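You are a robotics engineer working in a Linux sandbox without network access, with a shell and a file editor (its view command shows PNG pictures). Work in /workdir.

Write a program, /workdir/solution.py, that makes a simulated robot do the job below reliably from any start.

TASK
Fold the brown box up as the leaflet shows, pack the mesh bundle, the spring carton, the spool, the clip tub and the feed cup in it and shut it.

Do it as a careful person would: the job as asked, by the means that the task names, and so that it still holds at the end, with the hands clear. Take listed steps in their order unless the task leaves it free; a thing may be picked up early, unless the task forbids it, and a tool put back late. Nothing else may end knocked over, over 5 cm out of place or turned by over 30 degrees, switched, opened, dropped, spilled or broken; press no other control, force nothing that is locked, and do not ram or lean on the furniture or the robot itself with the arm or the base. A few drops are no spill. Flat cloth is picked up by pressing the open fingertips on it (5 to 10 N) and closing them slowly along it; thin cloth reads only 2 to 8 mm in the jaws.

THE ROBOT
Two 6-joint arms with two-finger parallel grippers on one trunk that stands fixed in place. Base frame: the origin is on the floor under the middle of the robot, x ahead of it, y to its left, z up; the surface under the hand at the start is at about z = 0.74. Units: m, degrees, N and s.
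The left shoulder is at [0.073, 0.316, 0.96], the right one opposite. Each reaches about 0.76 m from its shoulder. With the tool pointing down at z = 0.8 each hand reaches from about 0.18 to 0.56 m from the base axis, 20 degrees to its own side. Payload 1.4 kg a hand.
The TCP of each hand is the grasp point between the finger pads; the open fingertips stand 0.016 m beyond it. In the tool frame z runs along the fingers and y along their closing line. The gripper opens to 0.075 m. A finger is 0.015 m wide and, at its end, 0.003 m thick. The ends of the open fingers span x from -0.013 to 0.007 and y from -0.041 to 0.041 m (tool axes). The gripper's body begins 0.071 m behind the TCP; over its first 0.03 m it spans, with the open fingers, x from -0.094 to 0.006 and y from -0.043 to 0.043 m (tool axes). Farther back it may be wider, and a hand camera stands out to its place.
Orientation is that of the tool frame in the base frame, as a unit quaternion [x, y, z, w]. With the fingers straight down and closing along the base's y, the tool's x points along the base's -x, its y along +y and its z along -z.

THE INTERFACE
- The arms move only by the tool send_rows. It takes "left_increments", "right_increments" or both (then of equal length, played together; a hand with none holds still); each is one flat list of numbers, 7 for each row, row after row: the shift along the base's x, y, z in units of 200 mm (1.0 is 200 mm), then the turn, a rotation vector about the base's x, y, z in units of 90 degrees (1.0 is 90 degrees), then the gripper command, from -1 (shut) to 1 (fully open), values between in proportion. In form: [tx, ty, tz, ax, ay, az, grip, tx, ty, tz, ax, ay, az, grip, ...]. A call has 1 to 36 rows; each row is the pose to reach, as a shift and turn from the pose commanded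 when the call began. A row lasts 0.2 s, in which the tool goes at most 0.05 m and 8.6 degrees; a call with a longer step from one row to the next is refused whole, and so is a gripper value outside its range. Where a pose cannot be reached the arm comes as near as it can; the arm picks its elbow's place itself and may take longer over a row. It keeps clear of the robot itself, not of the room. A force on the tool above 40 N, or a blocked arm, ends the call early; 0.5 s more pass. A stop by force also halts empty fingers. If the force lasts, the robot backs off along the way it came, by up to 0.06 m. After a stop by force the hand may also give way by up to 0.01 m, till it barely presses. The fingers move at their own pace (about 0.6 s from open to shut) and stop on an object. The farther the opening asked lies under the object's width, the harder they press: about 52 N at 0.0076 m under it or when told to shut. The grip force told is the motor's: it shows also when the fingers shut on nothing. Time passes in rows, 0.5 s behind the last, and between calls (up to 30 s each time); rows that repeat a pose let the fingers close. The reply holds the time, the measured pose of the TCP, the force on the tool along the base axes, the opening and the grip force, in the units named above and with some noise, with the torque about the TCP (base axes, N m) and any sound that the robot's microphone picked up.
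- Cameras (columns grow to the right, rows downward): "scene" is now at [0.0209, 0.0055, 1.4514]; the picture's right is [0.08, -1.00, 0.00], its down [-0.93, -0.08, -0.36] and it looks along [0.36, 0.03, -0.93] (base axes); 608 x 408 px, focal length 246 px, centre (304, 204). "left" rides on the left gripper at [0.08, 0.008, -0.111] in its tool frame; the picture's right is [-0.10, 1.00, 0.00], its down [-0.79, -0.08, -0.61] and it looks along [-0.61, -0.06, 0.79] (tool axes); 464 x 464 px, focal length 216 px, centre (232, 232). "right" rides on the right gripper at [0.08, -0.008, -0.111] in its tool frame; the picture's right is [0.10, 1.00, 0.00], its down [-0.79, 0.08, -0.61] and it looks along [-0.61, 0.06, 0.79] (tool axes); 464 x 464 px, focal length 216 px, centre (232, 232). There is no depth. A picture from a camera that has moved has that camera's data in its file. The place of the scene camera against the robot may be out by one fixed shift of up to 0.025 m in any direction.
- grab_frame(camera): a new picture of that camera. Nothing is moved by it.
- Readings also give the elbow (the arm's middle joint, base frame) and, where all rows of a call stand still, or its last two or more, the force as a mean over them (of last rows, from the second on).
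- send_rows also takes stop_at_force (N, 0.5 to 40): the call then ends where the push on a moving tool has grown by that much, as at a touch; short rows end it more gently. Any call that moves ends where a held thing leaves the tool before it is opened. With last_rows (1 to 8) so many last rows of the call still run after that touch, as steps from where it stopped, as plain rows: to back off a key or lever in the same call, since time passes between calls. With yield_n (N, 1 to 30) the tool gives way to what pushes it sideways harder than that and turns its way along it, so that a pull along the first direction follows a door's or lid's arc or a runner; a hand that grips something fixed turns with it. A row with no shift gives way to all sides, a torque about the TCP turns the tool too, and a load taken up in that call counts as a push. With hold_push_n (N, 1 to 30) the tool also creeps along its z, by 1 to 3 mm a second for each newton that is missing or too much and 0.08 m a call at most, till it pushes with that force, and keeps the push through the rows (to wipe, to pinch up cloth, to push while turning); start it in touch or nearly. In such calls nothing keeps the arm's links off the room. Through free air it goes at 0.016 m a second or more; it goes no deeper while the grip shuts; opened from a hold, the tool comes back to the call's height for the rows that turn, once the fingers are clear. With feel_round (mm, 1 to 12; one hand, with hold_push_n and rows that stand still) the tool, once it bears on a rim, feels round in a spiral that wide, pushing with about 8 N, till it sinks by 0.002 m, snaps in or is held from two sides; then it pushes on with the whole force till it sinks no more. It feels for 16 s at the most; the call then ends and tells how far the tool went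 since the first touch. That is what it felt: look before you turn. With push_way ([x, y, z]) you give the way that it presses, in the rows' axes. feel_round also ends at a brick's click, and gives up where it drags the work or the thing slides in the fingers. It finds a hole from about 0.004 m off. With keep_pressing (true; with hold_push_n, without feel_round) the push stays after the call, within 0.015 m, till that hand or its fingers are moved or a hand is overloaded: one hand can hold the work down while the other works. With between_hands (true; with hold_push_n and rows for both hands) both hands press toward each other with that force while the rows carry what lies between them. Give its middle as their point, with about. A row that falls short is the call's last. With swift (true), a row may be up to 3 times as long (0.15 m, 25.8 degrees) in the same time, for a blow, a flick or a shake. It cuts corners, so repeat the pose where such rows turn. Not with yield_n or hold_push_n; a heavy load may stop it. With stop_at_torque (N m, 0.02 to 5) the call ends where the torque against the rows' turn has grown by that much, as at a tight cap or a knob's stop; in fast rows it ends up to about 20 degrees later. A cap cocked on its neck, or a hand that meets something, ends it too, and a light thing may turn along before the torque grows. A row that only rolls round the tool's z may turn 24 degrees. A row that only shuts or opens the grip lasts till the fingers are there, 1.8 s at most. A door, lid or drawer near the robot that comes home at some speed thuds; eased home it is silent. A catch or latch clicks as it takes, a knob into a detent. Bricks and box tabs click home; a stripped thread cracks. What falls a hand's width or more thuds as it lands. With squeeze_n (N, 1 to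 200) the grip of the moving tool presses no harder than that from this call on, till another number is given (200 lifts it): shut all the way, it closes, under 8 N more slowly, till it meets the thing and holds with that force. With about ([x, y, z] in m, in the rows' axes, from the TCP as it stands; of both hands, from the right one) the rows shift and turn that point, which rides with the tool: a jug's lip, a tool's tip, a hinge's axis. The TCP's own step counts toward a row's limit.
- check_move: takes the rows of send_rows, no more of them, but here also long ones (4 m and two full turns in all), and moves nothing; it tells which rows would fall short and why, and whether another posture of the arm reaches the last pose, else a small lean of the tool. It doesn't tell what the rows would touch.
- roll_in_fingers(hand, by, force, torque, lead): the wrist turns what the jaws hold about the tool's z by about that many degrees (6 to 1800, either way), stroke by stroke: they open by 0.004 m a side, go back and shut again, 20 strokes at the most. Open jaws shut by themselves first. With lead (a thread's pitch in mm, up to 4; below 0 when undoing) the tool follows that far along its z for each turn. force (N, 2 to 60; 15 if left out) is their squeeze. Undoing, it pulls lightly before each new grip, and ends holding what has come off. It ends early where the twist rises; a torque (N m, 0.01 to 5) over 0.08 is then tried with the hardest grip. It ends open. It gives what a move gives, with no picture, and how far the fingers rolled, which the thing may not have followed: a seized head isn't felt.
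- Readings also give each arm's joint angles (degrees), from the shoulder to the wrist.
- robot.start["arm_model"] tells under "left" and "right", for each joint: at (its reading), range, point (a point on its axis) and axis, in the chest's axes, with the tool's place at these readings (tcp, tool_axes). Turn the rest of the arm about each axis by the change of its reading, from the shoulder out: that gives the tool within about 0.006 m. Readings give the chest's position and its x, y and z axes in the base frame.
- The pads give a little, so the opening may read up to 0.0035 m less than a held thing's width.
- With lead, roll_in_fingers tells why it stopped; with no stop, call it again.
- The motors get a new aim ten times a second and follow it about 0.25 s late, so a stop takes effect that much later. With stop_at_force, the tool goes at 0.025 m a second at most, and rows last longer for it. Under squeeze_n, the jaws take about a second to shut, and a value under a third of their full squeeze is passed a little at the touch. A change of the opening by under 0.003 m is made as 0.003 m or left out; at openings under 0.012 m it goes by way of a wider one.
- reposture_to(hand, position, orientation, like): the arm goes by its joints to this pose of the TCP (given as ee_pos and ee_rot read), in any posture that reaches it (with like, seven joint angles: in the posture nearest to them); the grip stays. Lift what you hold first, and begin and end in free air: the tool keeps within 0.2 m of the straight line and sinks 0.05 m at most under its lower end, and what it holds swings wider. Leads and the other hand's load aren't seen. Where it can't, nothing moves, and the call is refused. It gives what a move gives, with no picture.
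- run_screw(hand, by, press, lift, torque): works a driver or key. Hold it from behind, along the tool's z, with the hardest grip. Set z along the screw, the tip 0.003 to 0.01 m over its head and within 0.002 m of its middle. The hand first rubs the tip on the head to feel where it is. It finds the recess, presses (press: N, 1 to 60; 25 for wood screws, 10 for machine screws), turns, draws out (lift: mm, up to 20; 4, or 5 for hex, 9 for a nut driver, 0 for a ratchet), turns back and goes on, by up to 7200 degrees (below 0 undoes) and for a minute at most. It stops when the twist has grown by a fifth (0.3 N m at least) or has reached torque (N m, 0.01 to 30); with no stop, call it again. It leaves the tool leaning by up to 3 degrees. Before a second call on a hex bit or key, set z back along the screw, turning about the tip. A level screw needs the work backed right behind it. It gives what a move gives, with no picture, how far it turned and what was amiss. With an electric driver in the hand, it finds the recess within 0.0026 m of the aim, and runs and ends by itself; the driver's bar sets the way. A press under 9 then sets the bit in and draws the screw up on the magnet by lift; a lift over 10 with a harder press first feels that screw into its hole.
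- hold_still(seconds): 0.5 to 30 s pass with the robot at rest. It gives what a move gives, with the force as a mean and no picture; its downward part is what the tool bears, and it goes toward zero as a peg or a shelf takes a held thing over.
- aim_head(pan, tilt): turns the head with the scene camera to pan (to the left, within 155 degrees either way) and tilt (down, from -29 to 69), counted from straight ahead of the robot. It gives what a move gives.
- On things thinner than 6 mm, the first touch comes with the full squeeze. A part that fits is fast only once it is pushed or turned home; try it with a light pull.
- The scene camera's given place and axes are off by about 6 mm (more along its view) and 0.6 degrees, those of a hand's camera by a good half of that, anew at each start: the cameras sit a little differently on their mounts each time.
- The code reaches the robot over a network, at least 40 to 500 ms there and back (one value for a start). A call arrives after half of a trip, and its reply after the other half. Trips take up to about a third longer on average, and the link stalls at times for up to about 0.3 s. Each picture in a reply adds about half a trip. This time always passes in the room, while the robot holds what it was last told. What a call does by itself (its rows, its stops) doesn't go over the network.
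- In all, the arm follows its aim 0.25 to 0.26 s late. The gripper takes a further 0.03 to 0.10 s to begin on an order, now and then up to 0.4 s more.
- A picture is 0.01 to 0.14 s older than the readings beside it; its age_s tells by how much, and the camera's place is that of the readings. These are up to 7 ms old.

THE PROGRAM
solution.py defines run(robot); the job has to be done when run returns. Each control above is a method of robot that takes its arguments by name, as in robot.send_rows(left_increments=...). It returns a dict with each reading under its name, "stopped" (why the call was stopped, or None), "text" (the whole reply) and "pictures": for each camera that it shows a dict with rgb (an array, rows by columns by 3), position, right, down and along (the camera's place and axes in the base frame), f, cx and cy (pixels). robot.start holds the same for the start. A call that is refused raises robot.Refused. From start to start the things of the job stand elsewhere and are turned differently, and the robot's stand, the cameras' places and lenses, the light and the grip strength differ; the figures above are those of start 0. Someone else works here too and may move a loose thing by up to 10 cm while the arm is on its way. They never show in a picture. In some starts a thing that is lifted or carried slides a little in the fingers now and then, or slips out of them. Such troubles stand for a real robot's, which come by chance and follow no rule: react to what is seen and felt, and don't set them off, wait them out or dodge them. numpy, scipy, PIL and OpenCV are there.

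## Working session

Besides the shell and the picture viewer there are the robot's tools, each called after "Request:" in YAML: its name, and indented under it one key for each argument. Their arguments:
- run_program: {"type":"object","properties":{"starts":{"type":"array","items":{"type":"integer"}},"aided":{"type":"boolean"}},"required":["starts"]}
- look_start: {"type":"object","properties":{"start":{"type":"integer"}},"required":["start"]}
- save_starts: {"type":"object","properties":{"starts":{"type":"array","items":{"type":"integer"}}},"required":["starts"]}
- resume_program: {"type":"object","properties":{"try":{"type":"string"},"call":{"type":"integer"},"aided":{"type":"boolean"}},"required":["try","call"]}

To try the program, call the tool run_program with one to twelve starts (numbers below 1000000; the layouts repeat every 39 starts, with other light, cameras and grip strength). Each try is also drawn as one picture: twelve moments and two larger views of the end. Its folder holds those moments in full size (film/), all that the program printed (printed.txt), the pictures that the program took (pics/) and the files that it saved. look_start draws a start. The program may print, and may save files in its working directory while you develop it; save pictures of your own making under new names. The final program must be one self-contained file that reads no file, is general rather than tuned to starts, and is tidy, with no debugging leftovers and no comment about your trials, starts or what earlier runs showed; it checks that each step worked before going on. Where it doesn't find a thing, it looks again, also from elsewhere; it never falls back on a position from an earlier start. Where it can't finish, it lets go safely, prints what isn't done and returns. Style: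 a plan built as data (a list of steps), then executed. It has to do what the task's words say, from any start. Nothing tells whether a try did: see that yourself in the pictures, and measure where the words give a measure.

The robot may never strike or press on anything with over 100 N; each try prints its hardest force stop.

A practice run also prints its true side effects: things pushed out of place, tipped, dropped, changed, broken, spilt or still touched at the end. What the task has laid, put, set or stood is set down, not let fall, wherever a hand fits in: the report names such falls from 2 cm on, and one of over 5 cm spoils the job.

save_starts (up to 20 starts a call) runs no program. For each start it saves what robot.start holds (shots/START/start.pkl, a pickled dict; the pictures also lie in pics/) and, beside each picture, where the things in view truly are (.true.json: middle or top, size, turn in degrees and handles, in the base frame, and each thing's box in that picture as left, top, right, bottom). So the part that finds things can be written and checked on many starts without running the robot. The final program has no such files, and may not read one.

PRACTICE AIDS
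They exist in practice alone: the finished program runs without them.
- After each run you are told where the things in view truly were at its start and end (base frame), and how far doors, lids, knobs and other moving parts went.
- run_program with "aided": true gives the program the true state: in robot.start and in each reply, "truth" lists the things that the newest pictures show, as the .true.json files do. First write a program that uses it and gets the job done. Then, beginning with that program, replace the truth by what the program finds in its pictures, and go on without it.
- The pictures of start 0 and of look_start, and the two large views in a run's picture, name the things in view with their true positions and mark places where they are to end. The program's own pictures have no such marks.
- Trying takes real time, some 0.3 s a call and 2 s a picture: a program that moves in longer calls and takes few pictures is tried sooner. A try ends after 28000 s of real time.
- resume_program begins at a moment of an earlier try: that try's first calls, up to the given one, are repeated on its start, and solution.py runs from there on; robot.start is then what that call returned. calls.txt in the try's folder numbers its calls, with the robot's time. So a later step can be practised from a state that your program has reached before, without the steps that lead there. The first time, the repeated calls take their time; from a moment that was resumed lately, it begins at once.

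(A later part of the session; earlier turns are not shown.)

View /workdir/pics/m.png

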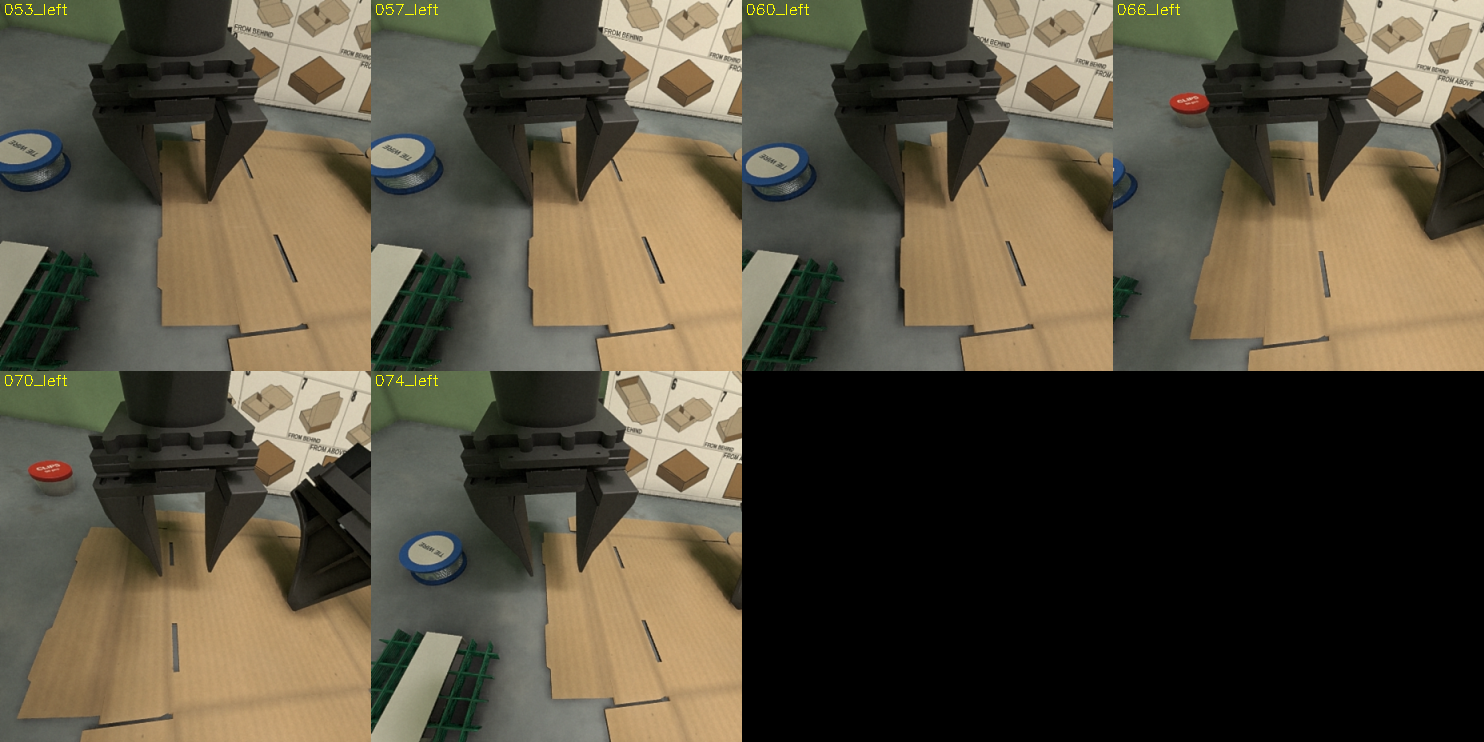

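```bash
cd /workdir; ls; cat mk.sh l.sh; wc -l src/*.py
```

```text
D.pkl
__pycache__
a1.py
a2.py
a3.py
a4.py
a5.py
a6.py
a7.py
a8.py
e.py
l.sh
lay.py
m.py
mk.sh
pics
runs
shots
solution.py
src
start0
#!/bin/bash
cd /workdir; cat src/[0-9]*.py src/dev.py $1 > solution.py; python3 -m py_compile solution.py
#!/bin/bash
cd /workdir; for d in $(ls -d runs/${1:-$(ls runs | tail -1 | cut -c1-3)}*); do echo "== $d"; cat $d/log.txt; done
  151 src/00_head.py
  155 src/10_rig.py
  113 src/20_see.py
   23 src/b0.py
   58 src/dev.py
   39 src/e1.py
   20 src/e2.py
   42 src/kin.py
  601 total
```

```bash
cd /workdir; cat src/00_head.py src/10_rig.py
```

```text
"""Fold the mailer box, pack five things in it and shut it."""
import cv2
import numpy as np
from scipy.ndimage import map_coordinates
from scipy.spatial.transform import Rotation

TABLE = 0.74
MM = 0.001
X, Y, Z = np.eye(3)
HANDS = ('left', 'right')
SIDE = {'left': 1, 'right': -1}
OTHER = {'left': 'right', 'right': 'left'}


class Failed(Exception):
    """A step could not be done."""


# ---------------------------------------------------------------- geometry

def unit(v):
    v = np.asarray(v, float)
    return v / np.linalg.norm(v)


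def turn(vec):
    return cv2.Rodrigues(np.asarray(vec, float))[0]


def rot(axis, degrees):
    return turn(unit(axis) * np.radians(degrees))


def rotvec(R):
    return Rotation.from_matrix(R).as_rotvec()


def pose(p=(0, 0, 0), R=np.eye(3)):
    T = np.eye(4)
    T[:3, :3], T[:3, 3] = R, p
    return T


def inv(T):
    return pose(-T[:3, :3].T @ T[:3, 3], T[:3, :3].T)


def apply(T, points):
    return np.asarray(points, float) @ T[:3, :3].T + T[:3, 3]


def axes(z, x):
    """The rotation with this z axis and its x axis as near to x as can be."""
    z = unit(z)
    x = unit(np.asarray(x, float) - z * (z @ x))
    return np.column_stack([x, np.cross(z, x), z])


def about(point, axis, degrees):
    R = rot(axis, degrees)
    return pose(np.asarray(point) - R @ point, R)


def nudged(T, twist):
    """T shifted by twist[:3] and turned about its own origin by twist[3:]."""
    return pose(T[:3, 3] + twist[:3], turn(twist[3:]) @ T[:3, :3])


def shifted(T, shift):
    return pose(T[:3, 3] + shift, T[:3, :3])


def twist_to(A, B):
    return np.r_[B[:3, 3] - A[:3, 3], rotvec(B[:3, :3] @ A[:3, :3].T)]


def cross(a, b):
    return np.stack([a[..., 1] * b[..., 2] - a[..., 2] * b[..., 1],
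                     a[..., 2] * b[..., 0] - a[..., 0] * b[..., 2],
                     a[..., 0] * b[..., 1] - a[..., 1] * b[..., 0]], -1)


DOWN = axes(-Z, -X)


# ---------------------------------------------------------------- the arms

JOINTS = [0, 1, 3, 4, 5, 6]
FRICTION = np.array([0.24, 0.65, 0.55, 0.38, 0.42, 0.35])   # degrees that a joint trails its aim
PLAY = np.array([0.18, 0.05, 0.04, 0.05, 0.07, 0.04])       # degrees of backlash, each way
STIFFNESS = np.array([80, 80, 80, 10, 10, 10])              # N m a radian
TIP = np.array([0.002, 0, 0.0155])                          # the end of the shut fingers, tool frame
SAG = np.array([0.0, 0.07, 0.05, 0.55, 0.35, 0.0])          # degrees for each N m of weight


class Arm:
    """Kinematics of one arm; angles in degrees."""

    def __init__(self, start, hand):
        model = start['arm_model'][hand]
        chest = pose(start['chest position'], np.array(start['chest axes']).T)
        self.zero = np.array(model['at'])[JOINTS]
        self.low, self.high = np.array(model['range'])[JOINTS].T
        self.points = apply(chest, np.array(model['point'])[JOINTS])
        self.axes = np.array([chest[:3, :3] @ unit(model['axis'][j]) for j in JOINTS])
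        tool = Rotation.from_matrix(np.array(model['tool_axes']).T).as_matrix()
        self.tool = chest @ pose(model['tcp'], tool)

    def chain(self, q):
        """The tool's pose, and a point on and the direction of each joint's axis."""
        R, t = np.eye(3), np.zeros(3)
        points, dirs = np.empty((6, 3)), np.empty((6, 3))
        for j, angle in enumerate(np.radians(q - self.zero)):
            points[j], dirs[j] = R @ self.points[j] + t, R @ self.axes[j]
            Q = turn(dirs[j] * angle)
            R, t = Q @ R, Q @ (t - points[j]) + points[j]
        return pose(t, R) @ self.tool, points, dirs

    def fk(self, q):
        return self.chain(q)[0]

    def jacobian(self, q, point=(0, 0, 0)):
        T, points, dirs = self.chain(q)
        return np.vstack([cross(dirs, apply(T, point) - points).T, dirs.T])

    def strain(self, q, force):
        """How far the aim must lie beyond q for the fingertips to push with this force."""
        return np.degrees(self.jacobian(q, TIP)[:3].T @ force / STIFFNESS) if np.any(force) else 0

    def ik(self, goal, q, rounds=30):
        """Joint angles near q for this pose, and how far they miss it (m)."""
        weight = np.array([1, 1, 1, 0.15, 0.15, 0.15])
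        for _ in range(rounds):
            T, points, dirs = self.chain(q)
            miss = weight * np.r_[goal[:3, 3] - T[:3, 3], cv2.Rodrigues(goal[:3, :3] @ T[:3, :3].T)[0].ravel()]
            if miss @ miss < 1e-9:
                break
            J = weight[:, None] * np.vstack([cross(dirs, T[:3, 3] - points).T, dirs.T])
            step = np.degrees(np.linalg.solve(J.T @ J + 2e-5 * np.eye(6), J.T @ miss))
            q = np.clip(q + step * min(1, 25 / (abs(step).max() + 1e-9)), self.low, self.high)
        return q, np.linalg.norm(miss)

    def sag(self, q):
        """How far the joints give under the arm's weight."""
        T, points, dirs = self.chain(q)
        places = np.array([(points[1] + points[2]) / 2, (points[2] + points[3]) / 2, (points[3] + points[4]) / 2,
                           points[5], apply(T, [-0.028, 0, -0.1])])
        masses = np.array([1.2, 1.0, 0.45, 0.4, 0.78])
        borne = np.arange(1, 6)[None] >= np.arange(6)[:, None]
        levers = cross(places[None] - points[:, None], -9.81 * Z) * (borne * masses)[..., None]
        return SAG * (levers.sum(1) * dirs).sum(1)


# ---------------------------------------------------------------- calibration and motion

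OFFSET = {'left': slice(0, 6), 'right': slice(12, 18)}      # joint offsets, radians
MOUNT = {'left': slice(6, 12), 'right': slice(18, 24), 'scene': slice(24, 30)}
BOX = slice(30, 33)                                         # x, y, yaw


class Rig:
    """The robot, with a running estimate of its own errors and of the box's place."""

    def __init__(self, robot):
        self.robot = robot
        self.arm = {h: Arm(robot.start, h) for h in HANDS}
        self.state = np.zeros(33)
        arm = [0.012] * 3 + [0.035] * 3 + [0.003] * 3 + [0.006] * 3
        self.cov = np.diag(np.square(arm + arm + [0.015] * 3 + [0.012] * 3 + [1, 1, 1]))
        self.q, self.play, self.read = {}, {h: np.zeros(6) for h in HANDS}, {}
        self.take(robot.start)
        self.aim = dict(self.read)
        self.lead = {h: np.zeros(6) for h in HANDS}
        self.goal = {h: self.tool(h) for h in HANDS}
        self.grip = {h: 0.075 for h in HANDS}
        self.push = {h: np.zeros(3) for h in HANDS}

    def take(self, reply):
        """Note the readings of a reply."""
        self.reply = reply
        for h in HANDS:
            self.read[h] = pose(reply[h + '_ee_pos'], Rotation.from_quat(reply[h + '_ee_rot']).as_matrix())
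            q = self.arm[h].ik(self.read[h], np.array(reply[h + '_joint angles'])[JOINTS], 4)[0]
            self.play[h] = np.clip(self.play[h] - (q - self.q.get(h, q)), -PLAY, PLAY)
            self.q[h] = q
        return reply

    def error(self, h, q, state=None):
        """True joint angles minus read ones, backlash apart."""
        return np.degrees((self.state if state is None else state)[OFFSET[h]]) + self.arm[h].sag(q)

    def tool(self, h, state=None):
        """Where the tool truly is."""
        return self.arm[h].fk(self.q[h] + self.play[h] + self.error(h, self.q[h], state))

    def force(self, h):
        return np.array(self.reply[h + '_ft_force'])

    def width(self, h):
        return self.reply[h + '_grip_width']

    def box(self, state=None):
        x, y, yaw = (self.state if state is None else state)[BOX]
        return pose([x, y, TABLE], turn(yaw * Z))

    def camera(self, shot, state=None):
        """Where a picture was truly taken from."""
        state = self.state if state is None else state
        mount = nudged(np.eye(4), state[MOUNT[shot.name]])
        if shot.name == 'scene':
            return shot.given @ mount
        arm = self.arm[shot.name]
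        true = arm.fk(shot.q + shot.play + self.error(shot.name, shot.q, state))
        return true @ inv(arm.fk(shot.q)) @ shot.given @ mount

    def update(self, residual, noise):
        """Kalman step; residual(state) should be zero, give or take the noise's covariance."""
        state = self.state.copy()
        for _ in range(2):
            r = residual(state)
            H = np.array([(residual(state + 1e-5 * e) - r) / 1e-5 for e in np.eye(len(state))]).T
            S = H @ self.cov @ H.T + noise
            gain = np.linalg.solve(S, H @ self.cov).T
            surprise = r + H @ (self.state - state)
            state = self.state - gain @ surprise
        self.state, self.cov = state, self.cov - gain @ S @ gain.T
        return surprise @ np.linalg.solve(S, surprise)

    def look(self, name):
        return Shot(self, name, self.robot.grab_frame(camera=name)['pictures'][name])

    def send(self, aims, grips, **options):
        """Play lists of aims (poses as the robot reads them), 36 rows a call. Tells why it stopped."""
        count = len(next(iter(aims.values())))
        for first in range(0, count, 36):
            rows = {}
            for h in aims:
                rows[h + '_increments'] = [
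                    float(v) for T, grip in zip(aims[h][first:first + 36], grips[h][first:first + 36])
                    for v in np.r_[twist_to(self.aim[h], T) / np.repeat([0.2, np.pi / 2], 3),
                                   np.clip(grip / 0.0375 - 1, -1, 1)]]
            reply = self.take(self.robot.send_rows(**rows, **options))
            stopped = reply['stopped'] or ('out of reach' if 'out of reach' in reply['text'] else None)
            for h in aims:
                self.aim[h], self.grip[h] = aims[h][:first + 36][-1], grips[h][:first + 36][-1]
            if stopped:
                for h in aims:
                    self.aim[h], self.goal[h] = self.read[h], self.tool(h)
                    self.lead[h], self.push[h] = np.zeros(6), np.zeros(3)
                return stopped
        return None

    def follow(self, paths, grips=None, pushes=None, step=0.03, rest=1, lead=True, **options):
        """Take each hand through its list of true poses; the lists are played together."""
        paths = {h: [self.goal[h]] + list(path) for h, path in paths.items()}
        grips = {h: np.broadcast_to((grips or {}).get(h, self.grip[h]), len(paths[h]) - 1) for h in paths}
        pushes = {h: np.vstack([self.push[h], np.broadcast_to((pushes or {}).get(h, np.zeros(3)), (len(paths[h]) - 1, 3))])
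                  for h in paths}
        aims, widths = {h: [] for h in paths}, {h: [] for h in paths}
        q = {h: self.arm[h].ik(self.goal[h], self.q[h])[0] for h in paths}
        for k in range(len(next(iter(grips.values())))):
            moves = {h: twist_to(path[k], path[k + 1]) for h, path in paths.items()}
            count = max(max(np.linalg.norm(m[:3]) / step, np.linalg.norm(m[3:]) / min(0.115, 8 * step),
                            np.linalg.norm(pushes[h][k + 1] - pushes[h][k]) / 2) for h, m in moves.items())
            for share in np.linspace(0, 1, max(1, int(np.ceil(count))) + 1)[1:]:
                for h in paths:
                    new = self.arm[h].ik(nudged(paths[h][k], share * moves[h]), q[h])[0]
                    if lead:
                        self.lead[h] = np.clip(self.lead[h] + 3 * (new - q[h]) * FRICTION, -FRICTION - PLAY, FRICTION + PLAY)
                    q[h] = new
                    strain = self.arm[h].strain(new, pushes[h][k] + share * (pushes[h][k + 1] - pushes[h][k]))
                    aims[h].append(self.arm[h].fk(new - self.error(h, new) + self.lead[h] + strain))
                    widths[h].append(grips[h][k])
        for h in paths:
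            aims[h] += aims[h][-1:] * rest
            widths[h] += widths[h][-1:] * rest
            self.goal[h], self.push[h] = paths[h][-1], pushes[h][-1]
        return self.send(aims, widths, **options)

    def go(self, h, *path, grip=None, push=(0, 0, 0), **options):
        return self.follow({h: path}, None if grip is None else {h: grip}, {h: push}, **options)

    def felt(self, h):
        """The force that the fingertips put on things, from how far the joints lag behind their aim."""
        arm = self.arm[h]
        lag = arm.ik(self.aim[h], self.q[h])[0] - self.q[h]
        J = np.degrees(arm.jacobian(self.q[h], TIP)[:3].T / STIFFNESS[:, None])
        return np.linalg.lstsq(J / FRICTION[:, None], lag / FRICTION, rcond=None)[0]

    def settle(self, h, within=0.001, rounds=3):
        """Work off what friction has left of the way to the goal."""
        arm = self.arm[h]
        for _ in range(rounds):
            miss = twist_to(self.tool(h), self.goal[h])
            if np.linalg.norm(miss[:3]) < within:
                break
            J = np.radians(arm.jacobian(self.q[h])) * np.array([1, 1, 1, 0.05, 0.05, 0.05])[:, None]
            need = np.linalg.solve(J.T @ J + 1e-7 * np.eye(6), J.T @ (miss * [1, 1, 1, 0.05, 0.05, 0.05]))
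            aim = arm.ik(self.aim[h], self.q[h])[0]
            ahead = aim - self.q[h]
            slack = np.where(ahead * need < 0, -ahead + np.sign(need) * 0.6 * FRICTION, 0) * (abs(need) > 0.12)
            aim = aim + np.clip(need, -1.2, 1.2) + slack
            true = arm.ik(self.goal[h], self.q[h])[0]
            self.lead[h] = aim - true + self.error(h, true)
            self.send({h: [arm.fk(aim)] * 2}, {h: [self.grip[h]] * 2})
        return twist_to(self.tool(h), self.goal[h])[:3]
```

```bash
cd /workdir; cat src/20_see.py src/dev.py; ls *.py; cat m.py
```

```text
# ---------------------------------------------------------------- seeing the blank

OUTLINE = MM * np.array([
    (0, -176.6), (33, -176.6), (35, -179.5), (65, -179.5), (67, -176.6), (86.2, -176.6), (88.9, -138.8),
    (94.7, -138.2), (122.8, -138.2), (133, -118.1), (132.9, -83.4), (134.7, -83.4), (134.7, 83.8), (132.8, 83.8),
    (132.8, 114.4), (122.7, 134.6), (95.2, 134.6), (87.1, 136), (98, 139.9), (107.8, 150), (114.9, 160.9),
    (122, 175), (122, 272.7), (87.2, 286.3), (81.6, 294.3), (70.5, 327.4), (0, 327.4)])


class Shot:
    """A picture and the readings that go with it."""

    def __init__(self, rig, name, picture):
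        self.name, self.rgb = name, picture['rgb']
        self.f, self.centre = picture['f'], np.array([picture['cx'], picture['cy']]) - 0.5
        self.given = pose(picture['position'], axes(picture['along'], picture['right']))
        if name in HANDS:
            self.q, self.play, self.width = rig.q[name], rig.play[name], rig.width(name)
        soft = cv2.GaussianBlur(self.rgb.astype('f4'), (0, 0), 0.7) + 4
        self.warmth = (soft[..., 0] - soft[..., 2]) / (soft[..., 0] + soft[..., 2])
        self.light = soft.mean(2)

    def project(self, camera, points):
        local = apply(inv(camera), points)
        return self.centre + self.f * local[..., :2] / np.maximum(local[..., 2:], 1e-3)

    def sample(self, image, pixels, outside=np.nan):
        return map_coordinates(image, [pixels[..., 1], pixels[..., 0]], order=1, cval=outside)


def outline_samples():
    points, normals = [], []
    for a, b in zip(OUTLINE[:-1], OUTLINE[1:]):
        length = np.linalg.norm(b - a)
        if length > 0.012:
            d = (b - a) / length
            for t in np.arange(0.003, length - 0.0029, 0.004):
                for s in (1, -1):
                    points.append([s * (a + t * d)[0], (a + t * d)[1], 0.003])
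                    normals.append([s * d[1], -d[0], 0])
    return np.array(points), np.array(normals)


def match_blank(shot, camera, centre, yaws, reach):
    """The blank's pose within reach of centre that best covers the card-coloured ground."""
    cell = 0.004
    half = int((reach + 0.38) / cell)
    grid = np.stack(np.meshgrid(*[np.arange(-half, half + 1) * cell] * 2, indexing='ij'), -1)
    pixels = shot.project(camera, np.concatenate([grid + centre[:2], np.full(grid.shape[:2] + (1,), TABLE)], -1))
    warmth, light = shot.sample(shot.warmth, pixels), shot.sample(shot.light, pixels, 0)
    card = (warmth > 0.13) & (warmth < 0.5)
    if card.sum() < 200:
        return None, 0
    ground = np.where(card, 1, np.where((warmth < 0.13) & (light > 0.45 * np.median(light[card])), -1, 0)).astype('f4')
    size, best = int(0.38 / cell), (0, None)
    shape = np.vstack([OUTLINE, OUTLINE[::-1] * [-1, 1]])
    for yaw in yaws:
        inside = np.zeros((2 * size + 1,) * 2, 'u1')
        corners = (shape @ turn(yaw * Z)[:2, :2].T / cell + size)[:, ::-1]
        cv2.fillPoly(inside, [np.round(corners * 16).astype('i4')], 1, shift=4)
        score = cv2.matchTemplate(ground, (2.0 * inside - cv2.dilate(inside, np.ones((17, 17)))).astype('f4'), cv2.TM_CCORR)
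        if score.max() > best[0]:
            place = (np.array(np.unravel_index(score.argmax(), score.shape)) - half + size) * cell + centre[:2]
            best = score.max(), np.r_[place, yaw]
    return best[1], best[0] * cell ** 2


def fit_blank(shot, camera, radii=(16, 10, 6, 4, 3, 3)):
    """Refine a camera's pose in the box frame on the flat blank's edge."""
    top, normals = outline_samples()
    first, prior = camera, np.diag([0.015 ** -2] * 3 + [0.05 ** -2] * 3)
    for radius in radii:
        points = top.copy()
        points[((camera[:3, 3] - top) * normals).sum(1) > 0, 2] = 0
        pixels = shot.project(camera, points)
        along = shot.project(camera, points + cross(normals, Z) * MM) - pixels
        across = np.c_[along[:, 1], -along[:, 0]] / np.linalg.norm(along, axis=1)[:, None]
        across *= np.sign(((shot.project(camera, points + normals * MM) - pixels) * across).sum(1))[:, None]
        steps = np.arange(-radius - 3, radius + 3.1, 0.5)
        line = pixels[:, None] + steps[None, :, None] * across[:, None]
        warmth, light = shot.sample(shot.warmth, line), shot.sample(shot.light, line, 0)
        edge = np.where((warmth[:, :-12] > 0.12) & (warmth[:, 12:] < 0.1) & (light[:, 12:] > 0.42 * light[:, :-12]),
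                        warmth[:, 4:-8] - warmth[:, 8:-4], 0)
        k = np.clip((edge * (1 - 0.3 * abs(steps[6:-6]) / radius)).argmax(1), 1, edge.shape[1] - 2)
        a, peak, b = (edge[np.arange(len(k)), k + d] for d in (-1, 0, 1))
        target = (pixels * across).sum(1) + steps[6:-6][k] + 0.5 * np.clip(0.5 * (a - b) / (a - 2 * peak + b - 1e-9), -1, 1)

        def misses(T):
            return (shot.project(T, points) * across).sum(1) - target
        for _ in range(4):
            miss = misses(camera)
            J = np.array([(misses(nudged(camera, 1e-5 * e)) - miss) / 1e-5 for e in np.eye(6)]).T
            weight = (peak > 0.06) / (1 + (miss / max(0.6, radius / 6)) ** 2) / max(1, radius / 4) ** 2
            info = J.T @ (J * weight[:, None]) + prior
            camera = nudged(camera, -np.linalg.solve(info, J.T @ (weight * miss) + prior @ twist_to(first, camera)))
    return camera, np.linalg.inv(info), int(((peak > 0.06) & (abs(miss) < 1)).sum())


def sight_blank(rig, name, coarse=False):
    """Take a picture of the flat blank and learn from it."""
    shot = rig.look(name)
    camera, box = rig.camera(shot), rig.state[BOX]
    if coarse:
        box, _ = match_blank(shot, camera, box, box[2] + np.radians(np.arange(-9, 10, 1.5)), 0.08)
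        if box is None:
            return 0
    seen, cov, count = fit_blank(shot, inv(pose([*box[:2], TABLE], turn(box[2] * Z))) @ camera)
    if count >= 90:
        rig.update(lambda s: twist_to(seen, inv(rig.box(s)) @ rig.camera(shot, s)),
                   cov + np.diag([0.0005 ** 2] * 3 + [0.002 ** 2] * 3))
    return count


import pickle, sys, os, time
np.set_printoptions(precision=1, suppress=True, linewidth=200)
_LOG = open('log.txt', 'w')
def log(*a):
    print(*a, file=_LOG, flush=True)
class Counted:
    def __init__(s, robot, n=0): s._r = robot; s.n = n; s.start = robot.start; s.Refused = robot.Refused
    def __getattr__(s, k):
        f = getattr(s._r, k)
        def g(**kw):
            s.n += 1
            r = f(**kw); s.truth = r.get('truth', getattr(s, 'truth', []))
            extra = [l for l in r['text'].split('\n') if not l.startswith(('left_', 'right_', 'chest', 'head', 'time_s', 'stops so far', 'left joints allow', 'right joints allow'))]
            if extra and k != 'grab_frame': log('   !', s.n, k, str(extra)[:260])
            return r
        return g
def save(rig, tag, extra=None):
    r = rig.robot; rig.robot = None
    pickle.dump(({k: v for k, v in rig.__dict__.items() if k not in ('arm',)}, {h: a.__dict__ for h, a in rig.arm.items()}, r.n, extra), open(f'cp_{tag}.pkl', 'wb')); rig.robot = r
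    log('CHECKPOINT', tag, 'call', r.n)
def load(robot, path):
    import glob
    d, arms, n, extra = pickle.load(open(sorted(glob.glob('/workdir/runs/' + path))[-1], 'rb'))
    rig = Rig.__new__(Rig); rig.__dict__.update(d); rig.robot = Counted(robot, n); rig.arm = {}
    for h in HANDS:
        rig.arm[h] = Arm.__new__(Arm); rig.arm[h].__dict__.update(arms[h])
    rig.extra = extra
    if not hasattr(rig, 'push'): rig.push = {h: np.zeros(3) for h in HANDS}
    return rig
def truth(rig, pic=True):
    if pic: rig.look('scene')
    T = {t['name'].replace('brown box ', ''): t for t in rig.robot.truth}
    b = T.get('brown box', {})
    return str((b.get('centre'), b.get('yaw'), b.get('tilt'))) + ' ' + ' '.join(f"{k}={t['now']:.0f}" for k, t in sorted(T.items()) if 'now' in t and abs(t['now']) > 0.6)
def park(rig):
    rig.follow({h: [pose([0.25, 0.36 * SIDE[h], 0.97], DOWN)] for h in HANDS})
def calibrate(rig):
    park(rig)
    shot = rig.look('scene')
    box, score = match_blank(shot, rig.camera(shot), np.array([0.42, 0.05]), np.radians(np.r_[-50:51:3, 130:231:3]), 0.3)
    rig.state[BOX] = box
    log('match', box[:2] * 1000, np.degrees(box[2]), score, sight_blank(rig, 'scene'))
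    c = rig.box()[:3, 3]
    for h in HANDS:
        s = SIDE[h]; first = True
        for dp, yaw, lean in [((-.04, .06, .15), 45, (0, -10)), ((-.03, .02, .08), 90, (-20, 0)), ((-.05, -.04, .07), 10, (-25, 0)), ((0, 0, .07), 50, (10, -25)), ((-.05, .05, .06), 110, (0, 0))]:
            T = pose(c + np.array(dp) * [1, s, 1], turn(np.radians([lean[0] * s, lean[1], 0])) @ rot(Z, -s * yaw) @ DOWN)
            q, e = rig.arm[h].ik(T, rig.q[h])
            rig.go(h, rig.arm[h].fk(q)); n = sight_blank(rig, h, first); first = first and n < 90
            log(h, round(e, 4), n, rig.state[BOX][:2] * 1000, np.degrees(rig.state[32]).round(2), np.degrees(rig.state[OFFSET[h]]), rig.state[MOUNT[h]][:3] * 1000)
        rig.go(h, shifted(rig.goal[h], 0.06 * Z), pose([0.25, 0.36 * s, 0.97], DOWN))
def at(B, p, R, point=TIP):
    """tool pose with its point at p (box frame, mm), R in the world"""
    return pose(apply(B, np.array(p) * MM) - R @ point, R)
def tipin(rig, h, point=TIP):
    return apply(inv(rig.box()) @ rig.tool(h), point) * 1000
a1.py
a2.py
a3.py
a4.py
a5.py
a6.py
a7.py
a8.py
e.py
lay.py
m.py
solution.py
#!/usr/bin/env python3
"""m.py RUN cols scale name... : montage of a run's pictures (hand pictures turned 180)"""
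import sys,glob,cv2,numpy as np
run=sorted(glob.glob(f'/workdir/runs/{sys.argv[1]}*'))[-1]; cols=int(sys.argv[2]); sc=float(sys.argv[3])
fs=[]
for n in sys.argv[4:]:
    crop=None
    if '@' in n: n,c=n.split('@'); crop=[int(x) for x in c.split(',')]
    fs+=[(f,crop) for f in sorted(glob.glob(f'{run}/pics/{n}*.png')) or sorted(glob.glob(f'{run}/{n}*.png')) or sorted(glob.glob(f'{run}/{n}*.jpg'))]
ims=[]
for f,c in fs:
    im=cv2.imread(f)
    if im.shape[:2]==(464,464): im=im[::-1,::-1]
    if c: im=im[c[1]:c[3],c[0]:c[2]]
    im=cv2.resize(im,None,fx=sc,fy=sc,interpolation=cv2.INTER_CUBIC if sc>1 else cv2.INTER_AREA)
    cv2.putText(im,f.split('/')[-1][:-4],(3,14),0,0.5,(0,255,255),1); ims.append(im)
H=max(i.shape[0] for i in ims);W=max(i.shape[1] for i in ims)
o=np.zeros((H*(-(-len(ims)//cols)),W*min(cols,len(ims)),3),np.uint8)
for k,i in enumerate(ims): o[H*(k//cols):H*(k//cols)+i.shape[0],W*(k%cols):W*(k%cols)+i.shape[1]]=i
cv2.imwrite('/workdir/pics/m.png',o);print(o.shape)
```

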